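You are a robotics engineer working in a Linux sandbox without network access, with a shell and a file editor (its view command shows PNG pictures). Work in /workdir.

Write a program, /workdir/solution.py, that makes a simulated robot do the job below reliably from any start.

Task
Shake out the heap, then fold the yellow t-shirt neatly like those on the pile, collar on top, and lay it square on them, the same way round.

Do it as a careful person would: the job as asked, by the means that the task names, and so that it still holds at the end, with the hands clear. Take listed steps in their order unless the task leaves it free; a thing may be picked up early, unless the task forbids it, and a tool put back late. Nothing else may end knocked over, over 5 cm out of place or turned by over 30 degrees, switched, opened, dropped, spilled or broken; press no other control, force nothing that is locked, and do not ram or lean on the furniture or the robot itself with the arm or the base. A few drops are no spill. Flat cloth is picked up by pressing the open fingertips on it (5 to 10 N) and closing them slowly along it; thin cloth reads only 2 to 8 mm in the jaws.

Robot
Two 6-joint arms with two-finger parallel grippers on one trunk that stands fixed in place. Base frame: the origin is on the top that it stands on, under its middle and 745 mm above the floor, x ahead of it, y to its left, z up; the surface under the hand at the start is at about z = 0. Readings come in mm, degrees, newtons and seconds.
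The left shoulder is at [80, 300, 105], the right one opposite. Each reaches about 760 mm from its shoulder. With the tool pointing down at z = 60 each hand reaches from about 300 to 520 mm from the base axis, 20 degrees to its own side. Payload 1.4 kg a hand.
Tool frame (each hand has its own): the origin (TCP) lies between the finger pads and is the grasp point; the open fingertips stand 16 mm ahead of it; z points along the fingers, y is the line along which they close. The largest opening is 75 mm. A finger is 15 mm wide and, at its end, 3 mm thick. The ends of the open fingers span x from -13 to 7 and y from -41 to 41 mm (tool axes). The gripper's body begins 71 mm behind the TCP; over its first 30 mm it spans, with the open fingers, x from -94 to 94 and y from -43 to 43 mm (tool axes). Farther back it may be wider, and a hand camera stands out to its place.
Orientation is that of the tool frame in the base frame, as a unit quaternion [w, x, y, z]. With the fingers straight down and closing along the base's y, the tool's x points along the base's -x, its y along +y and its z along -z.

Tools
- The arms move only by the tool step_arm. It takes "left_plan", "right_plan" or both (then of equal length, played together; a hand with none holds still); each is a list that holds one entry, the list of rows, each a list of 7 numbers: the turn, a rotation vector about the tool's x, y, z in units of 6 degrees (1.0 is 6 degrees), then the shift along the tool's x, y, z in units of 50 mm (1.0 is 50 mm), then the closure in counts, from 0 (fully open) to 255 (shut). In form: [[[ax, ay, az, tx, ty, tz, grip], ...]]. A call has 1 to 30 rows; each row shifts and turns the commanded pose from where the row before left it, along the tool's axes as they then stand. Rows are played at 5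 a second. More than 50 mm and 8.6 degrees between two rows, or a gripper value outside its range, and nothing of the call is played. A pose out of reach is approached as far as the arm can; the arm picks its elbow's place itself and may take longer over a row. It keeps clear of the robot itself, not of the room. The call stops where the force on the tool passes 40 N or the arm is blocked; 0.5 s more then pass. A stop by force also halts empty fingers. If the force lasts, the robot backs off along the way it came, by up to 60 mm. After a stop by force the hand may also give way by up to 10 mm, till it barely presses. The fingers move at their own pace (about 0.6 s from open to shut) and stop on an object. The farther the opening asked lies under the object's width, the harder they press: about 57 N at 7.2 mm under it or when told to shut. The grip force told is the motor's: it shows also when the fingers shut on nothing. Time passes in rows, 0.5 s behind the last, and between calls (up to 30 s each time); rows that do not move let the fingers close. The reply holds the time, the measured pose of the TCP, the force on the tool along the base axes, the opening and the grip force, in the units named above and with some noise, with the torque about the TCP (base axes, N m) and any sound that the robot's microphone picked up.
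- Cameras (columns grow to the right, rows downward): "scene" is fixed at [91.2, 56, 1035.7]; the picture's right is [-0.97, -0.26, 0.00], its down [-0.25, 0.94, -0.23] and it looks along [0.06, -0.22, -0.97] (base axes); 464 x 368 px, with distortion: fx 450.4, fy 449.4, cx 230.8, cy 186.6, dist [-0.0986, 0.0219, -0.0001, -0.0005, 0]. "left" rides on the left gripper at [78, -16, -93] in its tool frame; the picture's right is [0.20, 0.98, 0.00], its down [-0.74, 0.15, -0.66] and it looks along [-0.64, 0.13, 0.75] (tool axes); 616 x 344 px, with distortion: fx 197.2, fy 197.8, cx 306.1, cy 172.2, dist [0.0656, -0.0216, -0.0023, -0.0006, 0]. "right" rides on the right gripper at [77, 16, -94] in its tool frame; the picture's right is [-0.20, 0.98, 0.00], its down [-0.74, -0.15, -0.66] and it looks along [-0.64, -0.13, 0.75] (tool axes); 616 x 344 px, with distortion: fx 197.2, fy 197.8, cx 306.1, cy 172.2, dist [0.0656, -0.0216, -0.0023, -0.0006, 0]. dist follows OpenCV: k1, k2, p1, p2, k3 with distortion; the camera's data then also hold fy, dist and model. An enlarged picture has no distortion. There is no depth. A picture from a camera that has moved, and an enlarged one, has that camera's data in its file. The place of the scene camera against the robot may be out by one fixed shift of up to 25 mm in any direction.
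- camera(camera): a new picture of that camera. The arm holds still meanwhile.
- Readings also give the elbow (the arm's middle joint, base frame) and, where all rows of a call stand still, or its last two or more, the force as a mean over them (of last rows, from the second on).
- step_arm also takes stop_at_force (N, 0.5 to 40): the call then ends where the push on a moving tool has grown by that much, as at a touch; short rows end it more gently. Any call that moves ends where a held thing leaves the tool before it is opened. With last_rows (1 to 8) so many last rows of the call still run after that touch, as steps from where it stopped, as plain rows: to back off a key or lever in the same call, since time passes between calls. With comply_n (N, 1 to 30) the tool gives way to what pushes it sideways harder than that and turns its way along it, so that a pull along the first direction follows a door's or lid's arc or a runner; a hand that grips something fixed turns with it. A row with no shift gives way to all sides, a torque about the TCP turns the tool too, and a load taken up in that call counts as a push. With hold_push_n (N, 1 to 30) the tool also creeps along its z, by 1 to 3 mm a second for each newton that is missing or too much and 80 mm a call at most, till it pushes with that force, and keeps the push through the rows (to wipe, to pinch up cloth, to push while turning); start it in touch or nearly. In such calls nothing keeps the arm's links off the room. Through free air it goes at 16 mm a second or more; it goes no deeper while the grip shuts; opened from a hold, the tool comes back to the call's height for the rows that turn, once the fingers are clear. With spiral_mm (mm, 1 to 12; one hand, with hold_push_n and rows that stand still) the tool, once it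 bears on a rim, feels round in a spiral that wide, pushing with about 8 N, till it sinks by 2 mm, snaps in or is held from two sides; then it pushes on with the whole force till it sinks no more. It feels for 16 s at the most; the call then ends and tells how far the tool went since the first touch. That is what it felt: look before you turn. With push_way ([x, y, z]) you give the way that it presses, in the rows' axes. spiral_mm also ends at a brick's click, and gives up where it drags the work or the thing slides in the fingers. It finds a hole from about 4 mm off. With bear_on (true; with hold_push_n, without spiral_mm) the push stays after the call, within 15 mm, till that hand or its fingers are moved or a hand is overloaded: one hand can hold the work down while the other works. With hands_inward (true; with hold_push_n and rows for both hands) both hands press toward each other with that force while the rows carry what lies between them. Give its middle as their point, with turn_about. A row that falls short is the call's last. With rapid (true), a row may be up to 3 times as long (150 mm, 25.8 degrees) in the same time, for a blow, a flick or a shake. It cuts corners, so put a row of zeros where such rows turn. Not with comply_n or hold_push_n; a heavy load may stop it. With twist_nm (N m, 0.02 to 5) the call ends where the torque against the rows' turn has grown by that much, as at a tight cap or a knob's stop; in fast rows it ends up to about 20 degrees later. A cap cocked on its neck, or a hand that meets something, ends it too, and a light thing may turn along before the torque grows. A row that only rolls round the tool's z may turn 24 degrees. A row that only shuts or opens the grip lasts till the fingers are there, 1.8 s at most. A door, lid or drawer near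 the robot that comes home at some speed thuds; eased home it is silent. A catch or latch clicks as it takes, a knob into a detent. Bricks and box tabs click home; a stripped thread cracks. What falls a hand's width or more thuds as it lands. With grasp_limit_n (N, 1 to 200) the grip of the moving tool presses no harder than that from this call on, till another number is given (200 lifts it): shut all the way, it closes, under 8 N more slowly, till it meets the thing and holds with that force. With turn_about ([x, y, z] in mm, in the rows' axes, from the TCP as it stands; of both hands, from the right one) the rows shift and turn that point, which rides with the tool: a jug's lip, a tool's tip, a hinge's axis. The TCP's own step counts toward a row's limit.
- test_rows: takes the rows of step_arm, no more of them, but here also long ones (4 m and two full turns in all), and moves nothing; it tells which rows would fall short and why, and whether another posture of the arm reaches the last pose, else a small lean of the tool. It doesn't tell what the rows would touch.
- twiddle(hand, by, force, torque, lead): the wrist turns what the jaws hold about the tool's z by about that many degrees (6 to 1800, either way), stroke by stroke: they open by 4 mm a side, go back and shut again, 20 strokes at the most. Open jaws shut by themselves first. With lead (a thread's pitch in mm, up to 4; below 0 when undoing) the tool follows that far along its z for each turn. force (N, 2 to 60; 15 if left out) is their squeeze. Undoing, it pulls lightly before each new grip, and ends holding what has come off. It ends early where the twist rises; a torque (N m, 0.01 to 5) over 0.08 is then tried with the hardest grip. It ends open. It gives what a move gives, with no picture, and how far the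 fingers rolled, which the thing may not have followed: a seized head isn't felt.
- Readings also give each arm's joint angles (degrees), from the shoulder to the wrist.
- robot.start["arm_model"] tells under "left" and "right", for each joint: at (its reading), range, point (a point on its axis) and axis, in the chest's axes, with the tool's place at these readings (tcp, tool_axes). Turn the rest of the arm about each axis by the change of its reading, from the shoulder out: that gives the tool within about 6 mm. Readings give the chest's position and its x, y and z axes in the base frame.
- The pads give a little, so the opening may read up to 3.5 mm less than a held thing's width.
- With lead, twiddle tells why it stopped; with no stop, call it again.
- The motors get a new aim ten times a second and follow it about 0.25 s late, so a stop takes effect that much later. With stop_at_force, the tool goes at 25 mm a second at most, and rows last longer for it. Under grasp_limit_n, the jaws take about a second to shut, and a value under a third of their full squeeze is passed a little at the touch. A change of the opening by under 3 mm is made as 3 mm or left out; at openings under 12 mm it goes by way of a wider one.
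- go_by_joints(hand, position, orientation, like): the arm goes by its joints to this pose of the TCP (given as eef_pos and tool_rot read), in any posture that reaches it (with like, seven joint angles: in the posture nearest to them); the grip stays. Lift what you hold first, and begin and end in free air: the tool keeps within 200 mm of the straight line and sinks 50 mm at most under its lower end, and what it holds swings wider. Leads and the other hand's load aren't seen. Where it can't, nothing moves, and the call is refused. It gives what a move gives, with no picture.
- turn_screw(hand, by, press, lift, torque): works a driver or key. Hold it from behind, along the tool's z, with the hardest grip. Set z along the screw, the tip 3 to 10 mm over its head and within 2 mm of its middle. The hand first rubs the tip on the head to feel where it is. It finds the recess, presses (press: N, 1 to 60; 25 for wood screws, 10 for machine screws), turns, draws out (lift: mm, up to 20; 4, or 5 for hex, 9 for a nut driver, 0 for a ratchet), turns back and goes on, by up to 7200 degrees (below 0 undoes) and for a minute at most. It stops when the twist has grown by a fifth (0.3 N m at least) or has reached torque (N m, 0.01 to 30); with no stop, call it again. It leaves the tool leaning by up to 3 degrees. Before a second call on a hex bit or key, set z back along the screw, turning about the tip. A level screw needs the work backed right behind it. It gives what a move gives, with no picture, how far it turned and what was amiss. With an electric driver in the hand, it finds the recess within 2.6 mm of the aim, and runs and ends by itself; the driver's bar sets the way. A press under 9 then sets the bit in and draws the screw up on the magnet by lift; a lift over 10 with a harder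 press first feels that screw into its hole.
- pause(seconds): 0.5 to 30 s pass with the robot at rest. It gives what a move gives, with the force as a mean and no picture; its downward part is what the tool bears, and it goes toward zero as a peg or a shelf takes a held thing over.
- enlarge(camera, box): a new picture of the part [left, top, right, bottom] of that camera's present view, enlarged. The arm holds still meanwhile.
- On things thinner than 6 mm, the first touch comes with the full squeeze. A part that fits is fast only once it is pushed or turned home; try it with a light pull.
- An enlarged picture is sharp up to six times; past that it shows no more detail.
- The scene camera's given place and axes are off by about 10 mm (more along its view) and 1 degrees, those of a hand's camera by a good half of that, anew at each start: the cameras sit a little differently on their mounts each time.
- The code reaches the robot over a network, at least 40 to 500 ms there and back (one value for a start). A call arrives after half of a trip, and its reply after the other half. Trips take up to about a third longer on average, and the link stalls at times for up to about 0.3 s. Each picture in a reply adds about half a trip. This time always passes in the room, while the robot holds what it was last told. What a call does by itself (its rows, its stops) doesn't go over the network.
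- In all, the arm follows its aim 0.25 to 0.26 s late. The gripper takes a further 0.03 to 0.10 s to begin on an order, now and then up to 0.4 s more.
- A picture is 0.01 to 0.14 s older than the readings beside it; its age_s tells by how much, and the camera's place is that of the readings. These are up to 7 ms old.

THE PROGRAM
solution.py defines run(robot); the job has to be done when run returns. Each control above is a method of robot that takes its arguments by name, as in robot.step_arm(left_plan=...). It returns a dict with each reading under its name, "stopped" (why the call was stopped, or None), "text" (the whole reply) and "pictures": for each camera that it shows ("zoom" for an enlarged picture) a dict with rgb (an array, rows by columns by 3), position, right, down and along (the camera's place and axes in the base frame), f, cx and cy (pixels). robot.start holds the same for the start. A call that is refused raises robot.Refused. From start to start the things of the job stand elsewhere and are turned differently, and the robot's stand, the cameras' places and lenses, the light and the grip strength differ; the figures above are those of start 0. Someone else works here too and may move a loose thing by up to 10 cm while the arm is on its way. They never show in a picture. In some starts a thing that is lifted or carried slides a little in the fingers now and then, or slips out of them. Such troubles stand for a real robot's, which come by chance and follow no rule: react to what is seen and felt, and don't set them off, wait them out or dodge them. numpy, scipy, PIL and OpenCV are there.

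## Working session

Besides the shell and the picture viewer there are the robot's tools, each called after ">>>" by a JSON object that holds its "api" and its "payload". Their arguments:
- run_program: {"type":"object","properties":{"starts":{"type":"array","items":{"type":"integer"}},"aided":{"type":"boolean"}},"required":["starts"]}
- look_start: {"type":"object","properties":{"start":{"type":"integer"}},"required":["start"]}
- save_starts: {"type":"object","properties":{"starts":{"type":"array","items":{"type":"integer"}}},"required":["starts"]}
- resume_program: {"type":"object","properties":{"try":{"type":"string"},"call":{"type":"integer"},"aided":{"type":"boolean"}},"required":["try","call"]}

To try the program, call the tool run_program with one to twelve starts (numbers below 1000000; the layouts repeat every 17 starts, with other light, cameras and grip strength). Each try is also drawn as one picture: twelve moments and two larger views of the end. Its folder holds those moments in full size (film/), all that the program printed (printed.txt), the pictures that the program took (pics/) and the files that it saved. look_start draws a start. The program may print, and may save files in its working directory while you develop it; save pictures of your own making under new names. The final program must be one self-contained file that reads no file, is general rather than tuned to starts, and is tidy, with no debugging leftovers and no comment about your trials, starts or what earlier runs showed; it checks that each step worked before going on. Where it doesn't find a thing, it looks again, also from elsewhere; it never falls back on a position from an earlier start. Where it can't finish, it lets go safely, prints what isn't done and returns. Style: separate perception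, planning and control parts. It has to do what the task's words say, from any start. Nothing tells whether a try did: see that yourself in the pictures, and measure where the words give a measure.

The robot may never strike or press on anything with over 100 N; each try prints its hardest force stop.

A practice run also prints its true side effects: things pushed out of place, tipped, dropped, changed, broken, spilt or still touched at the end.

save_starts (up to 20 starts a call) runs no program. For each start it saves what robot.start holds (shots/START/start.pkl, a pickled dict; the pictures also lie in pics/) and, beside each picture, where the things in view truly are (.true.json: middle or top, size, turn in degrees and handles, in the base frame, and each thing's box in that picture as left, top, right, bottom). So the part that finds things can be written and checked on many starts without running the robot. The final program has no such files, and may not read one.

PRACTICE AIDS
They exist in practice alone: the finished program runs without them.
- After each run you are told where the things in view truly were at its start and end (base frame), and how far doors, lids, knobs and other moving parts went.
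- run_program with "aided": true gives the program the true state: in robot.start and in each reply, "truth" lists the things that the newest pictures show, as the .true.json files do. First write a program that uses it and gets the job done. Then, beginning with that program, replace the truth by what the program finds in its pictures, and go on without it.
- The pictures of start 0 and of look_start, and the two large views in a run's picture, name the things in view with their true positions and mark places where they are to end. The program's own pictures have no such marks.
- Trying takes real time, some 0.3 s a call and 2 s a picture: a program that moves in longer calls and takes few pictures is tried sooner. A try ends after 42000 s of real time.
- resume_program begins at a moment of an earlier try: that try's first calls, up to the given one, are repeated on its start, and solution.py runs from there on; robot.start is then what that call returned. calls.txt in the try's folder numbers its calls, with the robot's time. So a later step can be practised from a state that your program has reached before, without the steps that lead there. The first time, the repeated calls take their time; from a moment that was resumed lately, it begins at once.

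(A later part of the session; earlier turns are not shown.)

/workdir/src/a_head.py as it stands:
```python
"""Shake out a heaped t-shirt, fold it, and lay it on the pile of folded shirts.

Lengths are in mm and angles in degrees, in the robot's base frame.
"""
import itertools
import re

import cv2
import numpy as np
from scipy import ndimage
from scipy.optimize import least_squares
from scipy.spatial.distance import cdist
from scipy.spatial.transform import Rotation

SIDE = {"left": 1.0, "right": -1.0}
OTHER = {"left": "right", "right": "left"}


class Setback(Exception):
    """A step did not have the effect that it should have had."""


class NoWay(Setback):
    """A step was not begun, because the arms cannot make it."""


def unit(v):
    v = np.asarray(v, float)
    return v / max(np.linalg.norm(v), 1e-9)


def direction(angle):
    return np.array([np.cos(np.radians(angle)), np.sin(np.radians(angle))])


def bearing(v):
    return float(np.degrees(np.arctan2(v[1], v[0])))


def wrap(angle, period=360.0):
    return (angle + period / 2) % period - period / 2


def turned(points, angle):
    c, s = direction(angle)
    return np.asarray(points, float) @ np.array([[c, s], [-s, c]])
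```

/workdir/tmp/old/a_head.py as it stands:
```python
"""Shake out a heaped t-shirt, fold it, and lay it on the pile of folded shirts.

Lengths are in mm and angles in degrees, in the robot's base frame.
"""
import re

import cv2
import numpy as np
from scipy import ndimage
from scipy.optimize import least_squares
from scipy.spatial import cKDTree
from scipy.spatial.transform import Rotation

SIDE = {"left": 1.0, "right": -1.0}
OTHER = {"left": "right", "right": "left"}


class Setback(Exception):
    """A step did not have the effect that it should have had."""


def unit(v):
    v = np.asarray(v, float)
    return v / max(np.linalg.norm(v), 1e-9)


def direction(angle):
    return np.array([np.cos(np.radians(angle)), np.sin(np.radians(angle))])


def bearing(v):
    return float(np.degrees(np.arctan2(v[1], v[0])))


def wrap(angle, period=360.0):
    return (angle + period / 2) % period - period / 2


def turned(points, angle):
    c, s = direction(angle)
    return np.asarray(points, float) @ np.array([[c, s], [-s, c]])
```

```bash
cd /workdir && cat src/c_reach.py src/d_calib.py
```

```text
from a_head import *
# =============================================================================
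# Planning: the arms' reach and paths
# =============================================================================
# A pose is (x, y, z, spin, lean_x, lean_y): the tool points down, is spun about the
# vertical, and is then leant so that the fingers point towards (lean_x, lean_y).

UPPER_ARM, FOREARM, FOREARM_OFFSET, WRIST_LINK = 264.0, 245.0, 60.0, 74.0
TOOL_LENGTH, TOOL_OFFSET, FINGERTIP = 166.3, 44.0, 16.0
SHOULDER_HEIGHT, SHOULDER_OFFSET = 105.0, 20.0
JOINT_LIMITS = np.array([[-140.0, -60.0, 0.0, -85.5, -78.0, -115.0], [140.0, 115.0, 170.0, 85.5, 78.0, 115.0]])
UP = np.array([0.0, 0.0, 1.0, 0.0, 0.0, 0.0])
LEAN_STEP = 6.0
LEANS = np.stack(np.meshgrid(*[np.arange(-120.0, 121.0, LEAN_STEP)] * 2, indexing="ij"), -1)


def foot(hand):
    return np.array([60.0, 300.0 * SIDE[hand]])


def pose(xy, z, spin, tilt=0.0):
    """A pose whose fingers close along a level line, tilted about that line."""
    return np.array([xy[0], xy[1], z, spin, *(tilt * direction(spin))])


def tool_axes(poses):
    poses = np.asarray(poses, float)
    flat = poses.reshape(-1, 6)
    spin = np.radians(flat[:, 3])
    down = np.zeros((len(flat), 3, 3))
    down[:, 0, 0], down[:, 1, 0] = -np.cos(spin), -np.sin(spin)
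    down[:, 0, 1], down[:, 1, 1] = -np.sin(spin), np.cos(spin)
    down[:, 2, 2] = -1.0
    lean = Rotation.from_rotvec(np.c_[flat[:, 5], -flat[:, 4], np.zeros(len(flat))], degrees=True)
    return (lean.as_matrix() @ down).reshape(poses.shape[:-1] + (3, 3))


def on_tips(poses):
    """The poses moved back so that the fingertips, not the TCP, are at their points."""
    poses = np.array(poses, float)
    axes = tool_axes(poses)
    poses[..., :3] -= FINGERTIP * axes[..., 2]
    poses[..., 2] += 5.5 * abs(axes[..., 2, 0])
    return poses


def tips_of(poses):
    return poses[..., :3] + FINGERTIP * tool_axes(poses)[..., 2]


def pose_from_axes(position, axes, near_spin):
    lean = unit(axes[:2, 2]) * np.degrees(np.arccos(np.clip(-axes[2, 2], -1, 1)))
    down = Rotation.from_rotvec([-lean[1], lean[0], 0.0], degrees=True).as_matrix() @ axes
    return np.array([*position, near_spin + wrap(bearing(-down[:2, 0]) - near_spin), *lean])


def dot(a, b):
    return np.einsum("...i,...i", a, b)


def arm_plane(swing):
    """The level directions along and across the arm, and a function for the directions in its plane."""
    out = np.stack([np.cos(swing), np.sin(swing), np.zeros_like(swing)], -1)
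    across = np.stack([-out[..., 1], out[..., 0], out[..., 2]], -1)
    return out, across, lambda angle: np.sin(angle)[..., None] * out + np.cos(angle)[..., None] * UP[:3]


def joint_angles(hand, tcp, axes):
    """Inverse kinematics: the six joint angles in radians, and the room left to full stretch and to the arm's axis."""
    x, y, z = axes[..., 0], axes[..., 1], axes[..., 2]
    rel = tcp - TOOL_OFFSET * x - TOOL_LENGTH * z - [*foot(hand), SHOULDER_HEIGHT]
    swing = np.arctan2(rel[..., 1], rel[..., 0])
    out, across, ray = arm_plane(swing)
    pitch = np.arctan2(-z[..., 2], dot(z, out))
    radius = np.hypot(rel[..., 0], rel[..., 1])
    r, h = radius - SHOULDER_OFFSET - WRIST_LINK * np.cos(pitch), rel[..., 2] + WRIST_LINK * np.sin(pitch)
    span, fore = np.hypot(r, h), np.hypot(FOREARM, FOREARM_OFFSET)
    bend = np.arccos(np.clip((span**2 - UPPER_ARM**2 - fore**2) / (2 * UPPER_ARM * fore), -1, 1))
    shoulder = np.arctan2(r, h) - np.arctan2(fore * np.sin(bend), UPPER_ARM + fore * np.cos(bend))
    elbow = bend + np.arctan2(FOREARM_OFFSET, FOREARM)
    back = ray(pitch)
    angles = [swing, shoulder, elbow, pitch - shoulder - elbow + np.pi / 2, np.arcsin(np.clip(dot(z, across), -1, 1)),
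              np.arctan2(dot(y, back), -dot(x, back))]
    return np.stack(angles, -1), np.minimum((UPPER_ARM + fore - 5 - span) / 2, (radius - 70) / 4)


def linkage(hand, angles):
    """Forward kinematics: the TCP, the tool's axes, and the centres of balls that cover the arm."""
    swing, shoulder, elbow, nod, yaw, roll = np.moveaxis(angles, -1, 0)
    out, across, ray = arm_plane(swing)
    base = np.array([*foot(hand), SHOULDER_HEIGHT])
    joint = base + SHOULDER_OFFSET * out + UPPER_ARM * ray(shoulder)
    along, ahead, back = ray(shoulder + elbow), ray(shoulder + elbow + nod), ray(shoulder + elbow + nod - np.pi / 2)
    bar = joint + FOREARM_OFFSET * ray(shoulder + elbow - np.pi / 2)
    wrist = bar + FOREARM * along + WRIST_LINK * ahead
    yaw, roll = yaw[..., None], roll[..., None]
    z, aside = np.cos(yaw) * ahead + np.sin(yaw) * across, np.cos(yaw) * across - np.sin(yaw) * ahead
    x, y = np.sin(roll) * aside - np.cos(roll) * back, np.cos(roll) * aside + np.sin(roll) * back
    tcp = wrist + TOOL_OFFSET * x + TOOL_LENGTH * z
    balls = [joint, bar + 54 * along, bar + 140 * along, bar + FOREARM * along, wrist + 65 * back, wrist,
             tcp - TOOL_OFFSET * x - 100 * z, tcp + 78 * x - 16 * SIDE[hand] * y - 93 * z, tcp - 20 * x - 45 * z,
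             (base + joint) / 2]
    return tcp, np.stack([x, y, z], -1), np.stack(balls, -2)


def offset_tool(hand, tcp, axes, offsets):
    """Where the tool is when each joint is turned on by its offset."""
    angles = joint_angles(hand, tcp, axes)[0]
    moved, turned_axes, _ = linkage(hand, angles + offsets)
    return tcp + moved - linkage(hand, angles)[0], turned_axes


BALL_RADII = np.array([50.0, 48.0, 42.0, 48.0, 44.0, 40.0, 58.0, 20.0, 38.0, 48.0])
ARM_GAP = 20.0
HAND_BALLS, HAND_RADII, CAMERA_BALL = slice(6, 9), np.array([60.0, 18.0, 55.0]), 7


def resample(path, ticks):
    return np.stack([np.interp(ticks, np.arange(len(path)), column) for column in path.T], 1)


class Cell:
    """The space that the arms keep to: off the wall ahead, the mast, and the wall and shelf at the sides."""
    FRONT, BACK, FLANK = 630.0, -170.0, 425.0
    EAVES, HEADROOM = 188.0, np.array([400.0, 388.0, 378.0, 372.0, 362.0, 362.0, 345.0, 380.0, 365.0, 400.0])

    def __init__(self):
        self.open_side = 0.0
        self.offsets = {hand: np.zeros(6) for hand in SIDE}

    def clearance(self, hand, balls):
        x, y, z = balls[..., 0], balls[..., 1], balls[..., 2]
        aside = np.where(y * self.open_side > 0, 0.0, abs(y)) + BALL_RADII
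        room = np.minimum.reduce([
            self.FRONT - x - BALL_RADII, x - BALL_RADII - self.BACK, self.FLANK - aside,
            np.maximum(self.EAVES - aside, self.HEADROOM - z), np.hypot(x, y) - BALL_RADII - 35.0, z - BALL_RADII + 8.0])
        grip = balls[..., HAND_BALLS, :]
        x, y, z = grip[..., 0], grip[..., 1], grip[..., 2]
        base = np.array([*foot(hand), 105.0])
        upper = balls[..., :1, :] - base
        share = np.clip(((grip - base) * upper).sum(-1) / (upper**2).sum(-1), 0, 1)
        beyond_plate = np.maximum(abs(np.stack([x, abs(y), z], -1) - [60.0, 300.0, 0.0]) - [36.0, 100.0, 20.0], 0)
        own = np.minimum.reduce([
            np.linalg.norm(grip - base - share[..., None] * upper, axis=-1) - 72.0,
            np.hypot(np.hypot(x - 60.0, abs(y) - 300.0), np.maximum(z - 105.0, 0)) - 76.0,
            np.linalg.norm(beyond_plate, axis=-1) - 38.0,
            np.hypot(np.maximum(np.hypot(x, y) - 55.0, 0), np.maximum(z - 30.0, 0)) - 35.0]) - HAND_RADII
        return np.minimum(room.min(-1), own.min(-1))

    def strain(self, hand, poses, other=None):
        """0 where a pose is comfortable, 1 at the edge of what is allowed, and more beyond it."""
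        angles, room = joint_angles(hand, poses[..., :3], tool_axes(poses))
        motors = np.degrees(angles - self.offsets[hand])
        room = np.minimum(room, np.minimum(motors - JOINT_LIMITS[0], JOINT_LIMITS[1] - motors).min(-1))
        balls = linkage(hand, angles)[2]
        gap = self.clearance(hand, balls)
        if other is not None:
            centres, radii = other
            square = ((balls**2).sum(-1)[..., None] + (centres**2).sum(-1)[..., None, :]
                      - 2 * balls @ np.swapaxes(centres, -1, -2))
            between = np.sqrt(np.maximum(square, 0)) - BALL_RADII[:, None] - radii
            gap = np.minimum(gap, between.min((-1, -2)) - ARM_GAP)
        return np.maximum(np.maximum(1 - room / 5.0, 1 - gap / 10.0), 0.0)

    @staticmethod
    def obstacle(hand, poses):
        return linkage(hand, joint_angles(hand, poses[..., :3], tool_axes(poses))[0])[2], BALL_RADII

    def choices(self, hand, tip, spin, slack=(0, 0), cants=(0.0,), lean=(0.0, 0.0), rise=70.0):
        """Poses with the fingertips at a point, and their costs, cheapest first; a cant raises one finger above the other."""
        heading = bearing(tip[:2] - foot(hand))
        spins, tilt, cant = np.reshape(np.meshgrid(spin + np.arange(min(slack), max(slack) + 1, 9), range(-48, 57, 8), cants), (3, -1))
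        leans = tilt * direction(spins) + cant * direction(spins + 90)
        poses = on_tips(np.c_[np.tile(tip, (len(spins), 1)), spins, leans.T])
        strain = self.strain(hand, poses)
        cost = (4 * strain**2 + 1.5 * np.minimum(self.strain(hand, poses + rise * UP), 1) + ((spins - spin) / 27)**2
                + ((poses[:, 4:] - lean)**2).sum(1) / 40**2 + ((spins - heading) / 110)**2)
        order = [k for k in np.argsort(cost) if strain[k] < 0.85 and abs(spins[k] - heading) < 160]
        return poses[order], cost[order]

    def matches(self, choices, now):
        """Ways to pick one pose for each hand with the arms clear of each other, as (cost, poses), cheapest first."""
        both = {hand: choices.get(hand, (now[hand][None], np.zeros(1))) for hand in SIDE}
        (lefts, left_cost), (rights, right_cost) = both["left"], both["right"]
        if not len(lefts) or not len(rights):
            return []
        a, b = self.obstacle("left", lefts)[0], self.obstacle("right", rights)[0]
        gap = np.array([(cdist(one, b.reshape(-1, 3)).reshape(len(one), len(b), -1) - BALL_RADII[:, None, None] - BALL_RADII)
                        .min((0, 2)) for one in a])
        cost = np.where(gap > ARM_GAP + 4, left_cost[:, None] + right_cost + np.maximum(2 - gap / 25, 0), np.inf)
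        best = zip(*np.unravel_index(np.argsort(cost, axis=None)[:40], cost.shape))
        return [(cost[i, j], {hand: both[hand][0][k] for hand, k in (("left", i), ("right", j)) if hand in choices})
                for i, j in best if np.isfinite(cost[i, j])]

    def lean_path(self, hand, path, firm, other):
        """Leans the tool along a path as little as is needed; `firm` marks poses to be kept as they are."""
        if self.strain(hand, path, other).max() < 0.7:
            return path
        shape = LEANS.shape[:2]
        effort = (LEANS**2).sum(-1) / 900.0
        steps = [(i, j) for i in (-1, 0, 1) for j in (-1, 0, 1)]
        pinned = np.flatnonzero(firm)
        total, trace = np.zeros(shape), []
        for k, p in enumerate(path):
            trial = np.broadcast_to(p, shape + (6,)).copy()
            trial[..., 4:] += LEANS
            usable = abs(LEANS).max(-1) <= LEAN_STEP * abs(pinned - k).min()
            usable &= (np.linalg.norm(trial[..., 4:], axis=-1) < 112) & (trial[..., 4:] @ unit(p[:2] - foot(hand)) > -45)
            usable |= effort == 0
            strain = self.strain(hand, trial[usable], (other[0][k], other[1]))
            cost = np.full(shape, 1e9)
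            cost[usable] = effort[usable] + 10 * strain**2 + 300 * np.maximum(strain - 0.8, 0)
            padded = np.pad(total, 1, constant_values=1e12)
            options = np.stack([padded[1 + i:1 + i + shape[0], 1 + j:1 + j + shape[1]] + 1.0 * (i * i + j * j)
                                for i, j in steps])
            trace.append(options.argmin(0))
            total = cost + options.min(0)
        node, leans = np.unravel_index(total.argmin(), shape), []
        for came in trace[::-1]:
            leans.append(LEANS[node])
            node = tuple(np.add(node, steps[came[node]]))
        rough, smooth = path.copy(), path.copy()
        rough[:, 4:] += leans[::-1]
        smooth[:, 4:] += ndimage.gaussian_filter1d(np.array(leans[::-1]), 1.2, axis=0, mode="nearest")
        fine = (self.strain(hand, smooth, other) < np.maximum(self.strain(hand, rough, other), 0.8)) & ~firm
        return np.where(fine[:, None], smooth, rough)

    def worst_strain(self, now, paths):
        """The highest strain on the paths, not counting a strain that they start with and ease."""
        worst = 0.0
        for hand, path in paths.items():
            strain = self.strain(hand, path, self.obstacle(OTHER[hand], paths.get(OTHER[hand], now[OTHER[hand]])))
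            eased = np.flatnonzero(strain <= 0.9)
            worst = max(worst, strain[eased[0] if len(eased) else -1:].max(), 2 * (strain.max() - max(strain[0], 0.5)))
        return worst

    def plan(self, now, keys, firm_keys=(), step=16.0):
        """Fine paths through each moving hand's key poses, where the keys lie on them, and their worst strain."""
        keys = {hand: np.vstack([now[hand], *way]) for hand, way in keys.items()}
        counts = np.ceil(np.maximum(spacing(keys, step, step / 2), 1e-3))
        marks = np.r_[0, np.cumsum(counts)].astype(int)
        ticks = np.arange(marks[-1] + 1)
        firm = np.isin(ticks, [0, *marks[1:][list(firm_keys)]])
        paths = {hand: np.tile(now[hand], (len(ticks), 1)) for hand in SIDE}
        for hand, way in keys.items():
            paths[hand] = resample(way, np.interp(ticks, marks, np.arange(len(marks))))
        order = sorted(keys, key=lambda hand: SIDE[hand] * self.open_side)
        for hand in order:
            other = paths[OTHER[hand]]
            first_of_two = len(order) == 2 and hand == order[0]
            obstacle = (other[:, None, :3], np.array([55.0])) if first_of_two else self.obstacle(OTHER[hand], other)
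            paths[hand] = self.lean_path(hand, paths[hand], firm, obstacle)
        if len(order) == 2 and self.worst_strain(now, paths) > 1.0:
            for hand in order:
                paths[hand] = self.lean_path(hand, paths[hand], firm, self.obstacle(OTHER[hand], paths[OTHER[hand]]))
        paths = {hand: paths[hand] for hand in keys}
        return paths, marks, self.worst_strain(now, paths)

    def rows(self, now, keys, firm_keys, pace, turn_pace):
        """Clear paths with one pose a row, or None. `pace` is in mm a row: one value, or one for each key."""
        for step in (16.0, 7.0):
            paths, marks, strain = self.plan(now, keys, firm_keys, step)
            if strain <= 1.0:
                break
        else:
            return None
        for slowing in (1.0, 0.6, 0.35):
            ticks = [0.0]
            for first, last, speed in zip(marks, marks[1:], np.broadcast_to(pace, len(marks) - 1)):
                part = {hand: path[first:last + 1] for hand, path in paths.items()}
                length = np.r_[0, np.cumsum(spacing(part, speed, turn_pace) + 1e-9)] / slowing
                ticks += list(first + np.interp(np.linspace(0, length[-1], max(int(length[-1] + 0.95), 1) + 1)[1:],
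                                                length, np.arange(len(length))))
            coarse = {hand: resample(path, ticks) for hand, path in paths.items()}
            between = {hand: resample(path, np.arange(0, len(path) - 0.9, 0.25)) for hand, path in coarse.items()}
            if self.worst_strain(now, between) <= 1.1:
                return coarse
        return paths

    def hop(self, now, targets, height, detour):
        keys = {}
        for hand, target in targets.items():
            first, last = (p + max(height - p[2], 0.0) * UP for p in (now[hand], target))
            middle = (first + last) / 2
            middle[:2] += detour * ([420.0, 130.0 * SIDE[hand]] - middle[:2])
            keys[hand] = [first, middle, last, target]
        fresh = [k for k in range(4) if k == 3 or (detour or k != 1) and any(
            abs(way[k] - (way[3] if k else now[hand])).max() > 1 for hand, way in keys.items())]
        return self.rows(now, {hand: [way[k] for k in fresh] for hand, way in keys.items()}, [-1], 85.0, 20.0)

    def route(self, now, targets, height):
        """Legs that bring empty hands to their targets, together or one after the other, or None."""
        for level, detour in ((height, 0.0), (0.7 * height, 0.0), (height, 1.0), (0.7 * height, 0.7), (0.0, 0.0), (0.0, 0.7)):
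            paths = self.hop(now, targets, level, detour)
            if paths is not None:
                return [paths]
        for hand in targets if len(targets) == 2 else ():
            first = self.route(now, {hand: targets[hand]}, height)
            second = first and self.route({**now, hand: targets[hand]}, {OTHER[hand]: targets[OTHER[hand]]}, height)
            if second:
                return first + second
        return None


def spacing(paths, pace, turn_pace):
    """How many rows each step of these simultaneous paths takes."""
    steps = np.array([np.diff(path, axis=0) for path in paths.values()])
    return np.maximum(np.linalg.norm(steps[..., :3], axis=-1) / pace,
                      np.linalg.norm(steps[..., 3:], axis=-1) / turn_pace).max(0)
from b_sight import *
from c_reach import *
# =============================================================================
# Perception: calibration of the arms and the scene camera
# =============================================================================

SHUT_FINGERS = np.array([(x, side * y, z) for side in (-1, 1) for x, y, z in
                         ((7, 2.0, 16), (-5, 2.0, 16), (7, 10.0, -14), (-35, 3.0, -14))])


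def find_fingertips(zoom, tcp, axes):
    """The pixel where the shut fingers end, found by their sharp outline near the expected place, or None."""
    expected = zoom.pixels(tcp + FINGERTIP * axes[:, 2])
    corners = zoom.pixels(tcp + SHUT_FINGERS @ axes.T) - expected
    hull = cv2.convexHull(corners.astype(np.float32), returnPoints=False).ravel()
    light = np.log(zoom.rgb.max(-1).astype(np.float32) + 10)
    slope = np.stack(np.gradient(cv2.GaussianBlur(light, (0, 0), 1.3) - cv2.GaussianBlur(light, (0, 0), 4.0))[::-1], -1)
    edges = []
    for ends in zip(hull, np.roll(hull, -1)):
        front, rear = sorted(ends, key=lambda k: -SHUT_FINGERS[k, 2])
        edge = corners[rear] - corners[front]
        if SHUT_FINGERS[front, 2] > 0 and np.linalg.norm(edge) > 8:
            outward = turned(unit(edge), 90)
            outward *= np.sign(outward @ (corners[front] - corners.mean(0)))
            rise = np.pad(np.tanh(slope @ outward / 0.04), 250)
            lines = [250 + np.linspace(corners[front], corners[front] + turned(edge, swing), 12)[1:-1]
                     for swing in range(-9, 10, 3)]
            edges.append(np.max([np.mean([rise[v:v + zoom.size[1], u:u + zoom.size[0]] for u, v in line.round().astype(int)], 0)
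                                 for line in lines], 0))
    score = np.mean(edges, 0) + np.min(edges, 0)
    distance = np.linalg.norm(np.stack(np.indices(score.shape)[::-1], -1) - expected, axis=-1)
    score[distance > 75 * zoom.focal[0] / np.linalg.norm(tcp - zoom.position)] = 0
    return np.array(np.unravel_index(score.argmax(), score.shape)[::-1], float) if score.max() > 1.05 else None


def camera_correction(view, values):
    turn = Rotation.from_rotvec(values[:3], degrees=True).as_matrix()
    return turn, view.position - turn @ view.position + values[3:]


def fit_calibration(scene, sightings, touches):
    """Joint offsets and the scene camera's correction, from fingertips seen by it and from touches of the table."""

    def parts(values):
        return {"left": np.radians(values[:6]), "right": np.radians(values[6:12])}, camera_correction(scene, values[12:18])

    def misses(values):
        offsets, (turn, shift) = parts(values)
        found = []
        for hand, tool, ray in sightings:
            tcp, axes = offset_tool(hand, *tool, offsets[hand])
            found += list(np.cross(turn.T @ (tcp + FINGERTIP * axes[:, 2] - shift) - scene.position, unit(ray)) / 2.5)
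        for hand, tool in touches:
            tcp, axes = offset_tool(hand, *tool, offsets[hand])
            found.append((tcp[2] + FINGERTIP * axes[2, 2] - np.hypot(5.5 * axes[2, 0], 2.5 * axes[2, 1])) / 0.8)
        return np.array(found)

    def residuals(values):
        offsets = parts(values)[0]
        usual = []
        for hand in SIDE:
            poses = np.array([pose([x, y * SIDE[hand]], 60.0, 0.0) for x, y in ((300, 300), (430, 200), (300, 0))])
            usual += list((offset_tool(hand, poses[:, :3], tool_axes(poses), offsets[hand])[0] - poses[:, :3]).ravel() / 12.0)
        found = misses(values)
        tempered = np.sign(found) * 2 * np.sqrt(np.log1p(found**2 / 4))
        return np.r_[tempered if robust else found, usual, values[:12] / 3.0, values[12:15] / 1.0, values[15:] / 18.0]

    values = np.zeros(18)
    for robust in (False, True):
        values = least_squares(residuals, values, x_scale=[1.0] * 15 + [10.0] * 3).x
    return (*parts(values), misses(values))
```

```bash
cd /workdir && cat src/i_plans.py src/e_arms.py
```

```text
from c_reach import *
from g_shirt import *
# =============================================================================
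# Planning: grips, and the courses along which the cloth is carried
# =============================================================================
# A move is (grip, course); a course lists the fingertips' x, y and z and how far the cloth has been turned.

CORNER_INSET, OVERHANG = 22.0, 16.0
ARC = np.array([(0.08, 0.3), (0.3, 0.62), (0.5, 0.7), (0.7, 0.6), (0.92, 0.22), (1.0, 0.0)])


class Grip:
    """A pinch whose fingertips come down on both sides of `point` and meet there."""
    sweep, dip = 0.0, 0.0

    def __init__(self, point, outward, opening=42.0, slack=(-45, 45)):
        self.point, self.outward, self.opening, self.slack = np.asarray(point, float), unit(outward), opening, slack

    def spins(self, hand):
        heading = bearing(self.point - foot(hand))
        return [heading + wrap(bearing(self.outward) + quarter - heading) for quarter in (90, -90)]

    def sense(self, spin):
        return np.sign(direction(spin + 90) @ self.outward)

    def choices(self, cell, hand, spin):
        return cell.choices(hand, np.array([*self.point, 0.0]), spin, self.slack, [-self.dip * self.sense(spin)])

    def landing(self, closed):
        """The pose in which the open fingers come down, for the pose in which they end."""
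        aside = self.sweep * self.sense(closed[3]) * direction(closed[3] + 90)
        return closed + np.r_[aside, self.sweep * np.radians(self.dip), np.zeros(3)]


class Scoop(Grip):
    """A grip that takes all layers at an edge: one finger holds them down, the other sweeps in along the table."""

    def __init__(self, edge, outward, layers=2, depth=33.0, slack=(-36, 36)):
        super().__init__(edge - depth * unit(outward), outward, depth + 15.0, slack)
        self.sweep, self.dip = self.opening / 2, 1.2 * layers


def by_hand(grips):
    return dict(zip(SIDE, sorted(grips, key=lambda grip: -grip.point[1])))


def outer_grips(cloth):
    """Grips at the sharp tips that stick out farthest to the left and to the right."""
    tips = cloth.tips(45)
    tips = sorted(tips[:max(sum(share < 0.345 for _, _, share in tips), 2)], key=lambda tip: tip[0][1])
    return by_hand(Grip(point - 11 * outward, outward) for point, outward, _ in (tips[0], tips[-1]))


def hem_grips(cloth, frame):
    grips, tips = [], [tip[0] for tip in cloth.tips(25)]
    for side in (1, -1):
        corner, outward = frame.place([0, side * HALF_WIDTH]), frame.way([-1, side])
        near = [tip for tip in tips if np.linalg.norm(tip - corner) < 28]
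        grips.append(Scoop(near[0] if near else cloth.edge(corner, outward), outward, 2, 36.0))
    return by_hand(grips)


def fold_line_grips(cloth, frame, side):
    """Grips at the hem and at the shoulder, on the line along which that side is folded."""
    v = side * (SIDE_FOLD + 3)
    hem, shoulder = (cloth.edge(frame.place([u, v]), frame.way([way, 0]), 3.0) for u, way in ((0, -1), (385, 1)))
    return (Scoop(hem, frame.way([-1, 0])),
            Grip(shoulder - 15 * frame.way([1, 0]), frame.way([-0.35, side])))


def fold_over(grip, target, z):
    """The move that carries a grip over the line halfway to its target."""
    share, rise = ARC.T[:, :, None]
    way = target - grip.point
    return grip, np.hstack([grip.point + share * way, rise * np.linalg.norm(way) / 2 + share * z, 0 * share])


def side_fold(cloth, frame, side):
    """The moves that fold in what lies beyond one side's fold line, at the sleeve and at the hem."""
    outline, outward, moves = frame.local(cloth.outline) * [1, side], frame.way([0, side]), []
    hem = frame.local(cloth.edge(frame.place([0, side * (SIDE_FOLD + 40)]), frame.way([-1, 0])))[0]
    for zone, line in ((outline[:, 0] > CROSS_FOLD, SIDE_FOLD - 1), (abs(outline[:, 0] - hem - 26) < 6, SIDE_FOLD - 5)):
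        part = outline[zone]
        if len(part) and part[:, 1].max() > SIDE_FOLD + OVERHANG:
            reach = part[:, 1].max()
            tip = part[part[:, 1] > reach - min(40, 0.4 * (reach - line)), 0]
            edge = cloth.edge(frame.place([(tip.min() + tip.max()) / 2, side * reach]), outward)
            grip = Scoop(edge, outward, 2, np.clip(0.5 * (reach - line), 18, 33))
            u, v = frame.local(grip.point)
            moves.append(fold_over(grip, frame.place([u, 2 * side * line - v]), 11.0))
    return moves


def end_grips(cloth, frame, end, layers):
    """Grips at both corners of the folded shirt's lower end, which is at about u = `end`."""
    grips, outward = [], frame.way([-1, 0])
    for side in (1, -1):
        flank = frame.local(cloth.edge(frame.place([end + 30, side * SIDE_FOLD]), frame.way([0, side])))[1]
        v = side * (np.clip(side * flank, SIDE_FOLD - 15, SIDE_FOLD + 15) - CORNER_INSET)
        grips.append(Scoop(cloth.edge(frame.place([end, v]), outward), outward, layers, slack=(27 * side, -63 * side)))
    return grips


def cross_fold(cloth, frame):
    """The moves that lay the hem over to the shoulders."""
    grips = end_grips(cloth, frame, 0.0, 4)
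    held = frame.local([grip.point for grip in grips])
    return [fold_over(grip, frame.place([2 * (CROSS_FOLD - 4) - u, v - held[:, 1].mean()]), 16.0)
            for grip, (u, v) in zip(grips, held)]


def stacking(cloth, frame, pile):
    """The moves that lift the folded shirt by its fold and lay it on the pile, its other face up."""
    grips = end_grips(cloth, frame, CROSS_FOLD, 8)
    held = frame.local([grip.point for grip in grips])
    middle, turn = held.mean(0), wrap(pile.heading + 180 - frame.heading)
    end = (middle[0] + CROSS_FOLD + 33) / 2
    lift = [(*frame.place(middle + [ahead, 0]), z, 0) for ahead, z in ((8, 35), (55, 125), (90, 255))]
    lay = [(*pile.place([end + ahead, 0]), PILE_TOP + z, turn)
           for ahead, z in ((230, 205), (225, 155), (130, 105), (50, 48), (0, 14))]
    course = np.vstack([lift, np.linspace(lift[-1], lay[0], 5)[1:-1], lay])
    return [(grip, course + [(*turned([0, v - middle[1]], frame.heading + angle), 0, 0) for angle in course[:, 3]])
            for grip, (_, v) in zip(grips, held)]


def sequence(*stages):
    return {hand: [stage[hand] for stage in stages] for hand in stages[0]}


def pinches(cell, now, grips):
    """For each way round of the hands, the poses in which they can make their grips, as (cost, poses), cheapest first."""
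    ways = [[(hand, grip.choices(cell, hand, spin)) for spin in grip.spins(hand)] for hand, grip in grips.items()]
    return [cell.matches(dict(choices), now) for choices in itertools.product(*ways)]


def along_course(closed, end, course):
    """Poses along a course, changing evenly from the one at the pinch to the one at its end."""
    travel = np.cumsum(np.linalg.norm(np.diff(np.vstack([closed[:3], course[:, :3]]), axis=0), axis=1))
    total = course[-1, 3]
    return on_tips([[*point, (1 - share) * (closed[3] + turn) + share * (end[3] + turn - total),
                     *((1 - share) * turned(closed[4:], turn) + share * turned(end[4:], turn - total))]
                    for (*point, turn), share in zip(course, travel / travel[-1])])


def carries(cell, now, moves, pace):
    """Ways to make one move, or two at once, best first, as (grips, poses at the pinch, paths, courses) by hand."""
    options = []
    for hands in itertools.permutations(SIDE, len(moves)):
        grips, courses = (dict(zip(hands, part)) for part in zip(*moves))
        for found in pinches(cell, now, grips):
            for cost, closed in found[:21:20]:
                choices = {}
                for hand, (*tip, turn) in ((hand, courses[hand][-1]) for hand in hands):
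                    cants = grips[hand].sense(closed[hand][3]) * np.array([20, 0, -18, -36])
                    choices[hand] = cell.choices(hand, np.array(tip), closed[hand][3] + turn, (-27, 27), cants,
                                                 20 * turned(grips[hand].outward, turn))
                options += [(cost + more, grips, courses, closed, end) for more, end in cell.matches(choices, now)[:1]]
    for cost, grips, courses, closed, end in sorted(options, key=lambda option: option[0])[:4]:
        keys = {hand: along_course(closed[hand], end[hand], courses[hand]) for hand in grips}
        paths = cell.rows({**now, **closed}, keys, [-1], pace, 15)
        cell.last_cost = cost  # DEV
        if paths:
            yield grips, closed, paths, courses


# =============================================================================
# Planning: holding the shirt up and laying it out
# =============================================================================

HANG_HEIGHT = 455.0


def holding(hand, xy, z, spin, under_shelf):
    """A pose for holding cloth: the higher and farther out it is, the more the tool leans."""
    heading, radius = bearing(xy - foot(hand)), np.linalg.norm(xy - foot(hand))
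    lean = max(np.interp(z, [0, 140, 330, 460], [16, 45, 85, 100]), np.interp(radius, [450, 650], [0, 48]))
    if under_shelf:
        heading = np.interp(z, [200, 400], [heading, SIDE[hand] * np.interp(xy[1] * SIDE[hand], [-50, 120], [-15, 20])])
    roll = np.interp(z, [100, 350], [100, 70])
    return on_tips([*xy, z, heading + np.clip(spin - heading, -roll, roll), *(lean * direction(heading))])


class Hang:
    """Both hands holding the cloth, their fingertips `span` apart."""

    def __init__(self, cell, span, spins):
        self.cell, self.span, self.spins = cell, span, spins

    def pair(self, middle, z, turn=0.0):
        return {hand: holding(hand, middle + side * self.span / 2 * direction(90 + turn), z, self.spins[hand] + turn,
                              side != self.cell.open_side) for hand, side in SIDE.items()}

    def aside(self, widest=0.0):
        """The y of the hands' middle that keeps them from under the shelf."""
        return self.cell.open_side * max(widest / 2 - 118, self.span / 2 - 110)

    def aloft(self, x, z, widest=0.0):
        return self.pair([x, self.aside(widest)], z)

    def laying(self, now, length, near, shakes, pace):
        """Paths that shake cloth hanging `length` from the hands, and lay it out by drawing the hands back to `near`."""
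        first = [self.aloft(575, z) for z in (max(length, 370), 460) * shakes] + [self.aloft(620, max(length + 35, 400))]
        for x, y in near + np.array([[0, 0], [15, 0], [15, -15], [30, -15], [50, -25], [80, -35]]) * [1, self.cell.open_side]:
            course = [(620, length + 14), (570, length - 18), (min(x + 200, 490), 158), (x + 55, 42), (x, 6)]
            stages = [self.aloft(ahead, z) if z > 295 else self.pair([ahead, y], z) for ahead, z in course]
            paths = self.cell.rows(now, sequence(*first, *stages), (), [120] * 2 * shakes + [25, 40, 35] + [pace] * 3, 24)
            if paths:
                return paths
        raise Setback("no way to lay the shirt down")


def lifts(cell, now, grips, slack, widest):
    """Ways to hold the cloth up by two grips, best first, as (grips, poses at the pinch, paths, hang)."""
    between = grips["left"].point - grips["right"].point
    middle, turn = grips["left"].point - between / 2, wrap(90 - bearing(between))
    options = []
    for found in pinches(cell, now, grips):
        ranked = []
        for cost, closed in found:
            spins = {hand: np.clip(closed[hand][3] + turn, -35 * side - 85, -35 * side + 85) for hand, side in SIDE.items()}
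            ranked.append((cost + sum(((spins[hand] - closed[hand][3] - turn) / 60)**2 for hand in SIDE), closed, spins))
        options += sorted(ranked, key=lambda option: option[0])[:25:8]
    for _, closed, spins in sorted(options, key=lambda option: option[0])[:8]:
        hang = Hang(cell, max(np.linalg.norm(between) - slack, 180), spins)
        raised = {hand: p + 55 * UP for hand, p in closed.items()}
        for x, z in ((480, 255), (410, 145)):
            places = np.linspace([*middle, 55, -turn], [x, middle[1] / 2, z, -turn / 3], 2 + int(abs(turn) / 40))[1:]
            stages = [hang.pair(place[:2], *place[2:]) for place in places]
            paths = cell.rows(closed, sequence(raised, *stages, hang.aloft(535, 330), hang.aloft(565, HANG_HEIGHT, widest)),
                              (), 85, 22)
            if paths:
                yield grips, closed, paths, hang


# =============================================================================
# Planning: looking at the pile and sliding it
# =============================================================================

PILE_RADIUS, BOARD = 150.0, np.array([270.0, 220.0])


def viewing_poses(cell, hand, point):
    """Poses in which the hand's camera looks down on a point of the pile, best first."""
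    heading, radius = bearing(point - foot(hand)), np.linalg.norm(point - foot(hand))
    grid = np.reshape(np.meshgrid(radius + np.arange(-140, 61, 20), range(170, 291, 20), range(-30, 31, 10)), (3, -1)).T
    poses = np.array([pose(foot(hand) + r * direction(heading), z, heading, tilt) for r, z, tilt in grid])
    sight = [*point, PILE_TOP] - cell.obstacle(hand, poses)[0][:, CAMERA_BALL]
    distance = np.linalg.norm(sight, axis=1)
    off_axis = np.degrees(np.arcsin(dot(sight, -tool_axes(poses)[..., 0]) / distance))
    cost = ((off_axis - 27) / 12)**2 + 6 * (1 + sight[:, 2] / distance) - distance / 100
    fine = cell.strain(hand, poses) < 0.3
    return poses[fine][np.argsort(cost[fine])][:30:5]


def pile_places(cloth, frame, home):
    """Places beside the folded shirt to which the pile could be slid, best first."""
    side = np.sign(home.origin[1])
    heading = home.heading - wrap(home.heading, 180) + 6
    corners = FOLDED_MIDDLE + BOARD / 2 * [[1, 1], [1, -1], [-1, 1], [-1, -1]]
    for x, turn in itertools.product((390, 415, 365), (0, 12, -12, 24)):
        edge = (cloth.outline[:, 1] * side).max() - (Frame([x, 0], heading + turn, FOLDED_MIDDLE).place(corners)[:, 1] * side).min()
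        yield Frame([x, side * max(edge + 22, 240)], heading + turn, FOLDED_MIDDLE)


def sliding(cell, hand, start, goal, z):
    """Poses that press on the pile's middle and take it from one frame to another, round the front of the arm's foot."""
    first, last = start.place(FOLDED_MIDDLE), goal.place(FOLDED_MIDDLE)
    outer = max(first, last, key=lambda point: abs(point[1]))
    corner = [np.clip(290.0, outer[0], max(first[0], last[0])), outer[1]]
    travel = np.r_[0, np.cumsum(np.linalg.norm(np.diff([first, corner, last], axis=0), axis=1) + 1e-6)]
    shares = np.linspace(0, 1, 2 + int(travel[-1] / 45))
    points = resample(np.array([first, corner, last]), np.interp(shares * travel[-1], travel, range(3)))
    turn, options = wrap(goal.heading - start.heading), []
    for spin in bearing(points.mean(0) - foot(hand)) + np.arange(-60, 61, 30):
        found = [cell.choices(hand, np.array([*point, z]), spin + (share - 0.5) * turn) for point, share in zip(points, shares)]
        if all(len(poses) for poses, _ in found):
            options.append((sum(costs[0] for _, costs in found), np.array([poses[0] for poses, _ in found])))
    if not options:
        raise Setback("no way to slide the pile")
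    keys = min(options, key=lambda option: option[0])[1]
    rows = np.r_[0, np.cumsum(spacing({hand: keys}, 22.0, 6.0) + 1e-6)]
    return resample(keys, np.interp(np.linspace(0, rows[-1], 2 + int(rows[-1])), rows, range(len(keys))))
from c_reach import *
# =============================================================================
# Control: the arms
# =============================================================================

OPEN = 75.0


class Arms:
    """Keeps the commanded poses of both hands and plays planned paths."""

    def __init__(self, robot):
        self.robot = robot
        self.cell = Cell()
        self.reading = robot.start
        self.aim = {hand: self.read(hand) for hand in SIDE}
        self.now = {hand: self.true_pose(hand, self.aim[hand], 0.0) for hand in SIDE}
        self.opening = {hand: OPEN for hand in SIDE}

    def read(self, hand):
        """The TCP and the tool's axes as the motors tell them."""
        return (np.array(self.reading[hand + "_eef_pos"]),
                Rotation.from_quat(self.reading[hand + "_tool_rot"], scalar_first=True).as_matrix())

    def true_pose(self, hand, tool, near_spin):
        return pose_from_axes(*offset_tool(hand, *tool, self.cell.offsets[hand]), near_spin)

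    def measured(self, hand):
        return self.true_pose(hand, self.read(hand), self.now[hand][3])

    def set_offsets(self, offsets):
        self.cell.offsets = offsets
        self.now = {hand: self.true_pose(hand, self.aim[hand], self.now[hand][3]) for hand in SIDE}

    def gap(self, hand):
        return self.reading[hand + "_finger_gap"]

    def force(self, hand):
        return np.array(self.reading[hand + "_contact_force"])

    def move(self, keys, pace=70.0, firm=(), opening=None, turn_pace=20.0, **options):
        """Moves the hands through their key poses, `pace` mm a row."""
        paths = self.cell.rows(self.now, keys, firm, pace, turn_pace)
        if paths is None:
            raise Setback(f"no clear path for the {' and '.join(keys)} hand")
        self.play(paths, opening, **options)

    def play(self, paths, opening=None, **options):
        """Plays paths that begin at the present poses; `opening` gives a hand one opening, or one a row."""
        count = len(next(iter(paths.values()))) - 1
        gaps = {hand: np.broadcast_to((opening or {}).get(hand, self.opening[hand]), count) for hand in paths}
        done, restarts = 0, 0
        while done < count:
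            part = {hand: np.vstack([self.now[hand], path[done + 1:done + 25]]) for hand, path in paths.items()}
            played, trouble = self.send(part, {hand: gaps[hand][done:done + 24] for hand in paths}, options)
            done += played
            if trouble and "left the tool" in trouble and restarts < 3:
                restarts += 1
            elif trouble and "stop_at_force" in options:
                return
            elif trouble:
                raise Setback(trouble)

    def send(self, paths, gaps, options):
        """One call of step_arm: gives the number of rows that were played in full, and what cut it short."""
        cuts = np.ceil(spacing(paths, 140.0, 18.0) * 0.8 + 1e-6)
        for path in paths.values():
            turns = Rotation.from_matrix(tool_axes(path))
            cuts = np.maximum.reduce([cuts, np.ceil(np.degrees((turns[:-1].inv() * turns[1:]).magnitude()) / 23.5),
                                      np.ceil(np.linalg.norm(np.diff(path[:, :3], axis=0), axis=1) / 140.0)])
        cuts = cuts[np.cumsum(cuts) <= 30]
        ticks = np.interp(np.arange(cuts.sum() + 1), np.r_[0, np.cumsum(cuts)], np.arange(len(cuts) + 1))
        rows, aims = {}, {}
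        for hand, path in paths.items():
            path = resample(path, ticks)
            points, axes = offset_tool(hand, path[:, :3], tool_axes(path), -self.cell.offsets[hand])
            points[0], axes[0] = self.aim[hand]
            aims[hand], turns = (points[-1], axes[-1]), Rotation.from_matrix(axes)
            rows[hand] = np.c_[(turns[:-1].inv() * turns[1:]).as_rotvec(degrees=True) / 6.0,
                               turns[:-1].inv().apply(np.diff(points, axis=0)) / 50.0,
                               np.round(255 * (1 - np.clip(gaps[hand][ticks[:-1].astype(int)] / OPEN, 0, 1)))]
        every = np.vstack(list(rows.values()))
        if np.linalg.norm(every[:, :3], axis=1).max() > 1.42 or np.linalg.norm(every[:, 3:6], axis=1).max() > 0.99:
            options = dict(options, rapid=True)
        self.reading = self.robot.step_arm(**{hand + "_plan": [part.tolist()] for hand, part in rows.items()}, **options)
        short = [line for line in self.reading["text"].splitlines() if "out of reach" in line]
        trouble = self.reading["stopped"] or (short[0] if short else None)
        played = len(cuts)
        if trouble:
            row = re.search(r"row (\d+)", trouble)
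            played = int(ticks[min(int(row.group(1)), len(ticks) - 1) - 1]) if row else played - 1
        for hand, path in paths.items():
            self.aim[hand] = self.read(hand) if trouble else aims[hand]
            self.now[hand] = self.measured(hand) if trouble else path[played].copy()
            self.opening[hand] = float(gaps[hand][min(played, len(cuts) - 1)])
        return played, trouble

    def grip(self, opening, **options):
        self.play({hand: np.tile(self.now[hand], (2, 1)) for hand in opening}, opening, **options)

    def settle(self, hand):
        """Sets the robot's aim to the pose kept here, from which it has crept while pushing."""
        tcp, axes = self.aim[hand]
        try:
            self.reading = self.robot.go_by_joints(
                hand=hand, position=tcp.tolist(), orientation=Rotation.from_matrix(axes).as_quat(scalar_first=True).tolist(),
                like=self.reading[hand + "_joint angles"])
        except self.robot.Refused as refusal:
            self.robot.note('refused', refusal)  # DEV
            self.aim[hand] = (self.read(hand)[0], axes)
            self.now[hand] = self.true_pose(hand, self.aim[hand], self.now[hand][3])
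```

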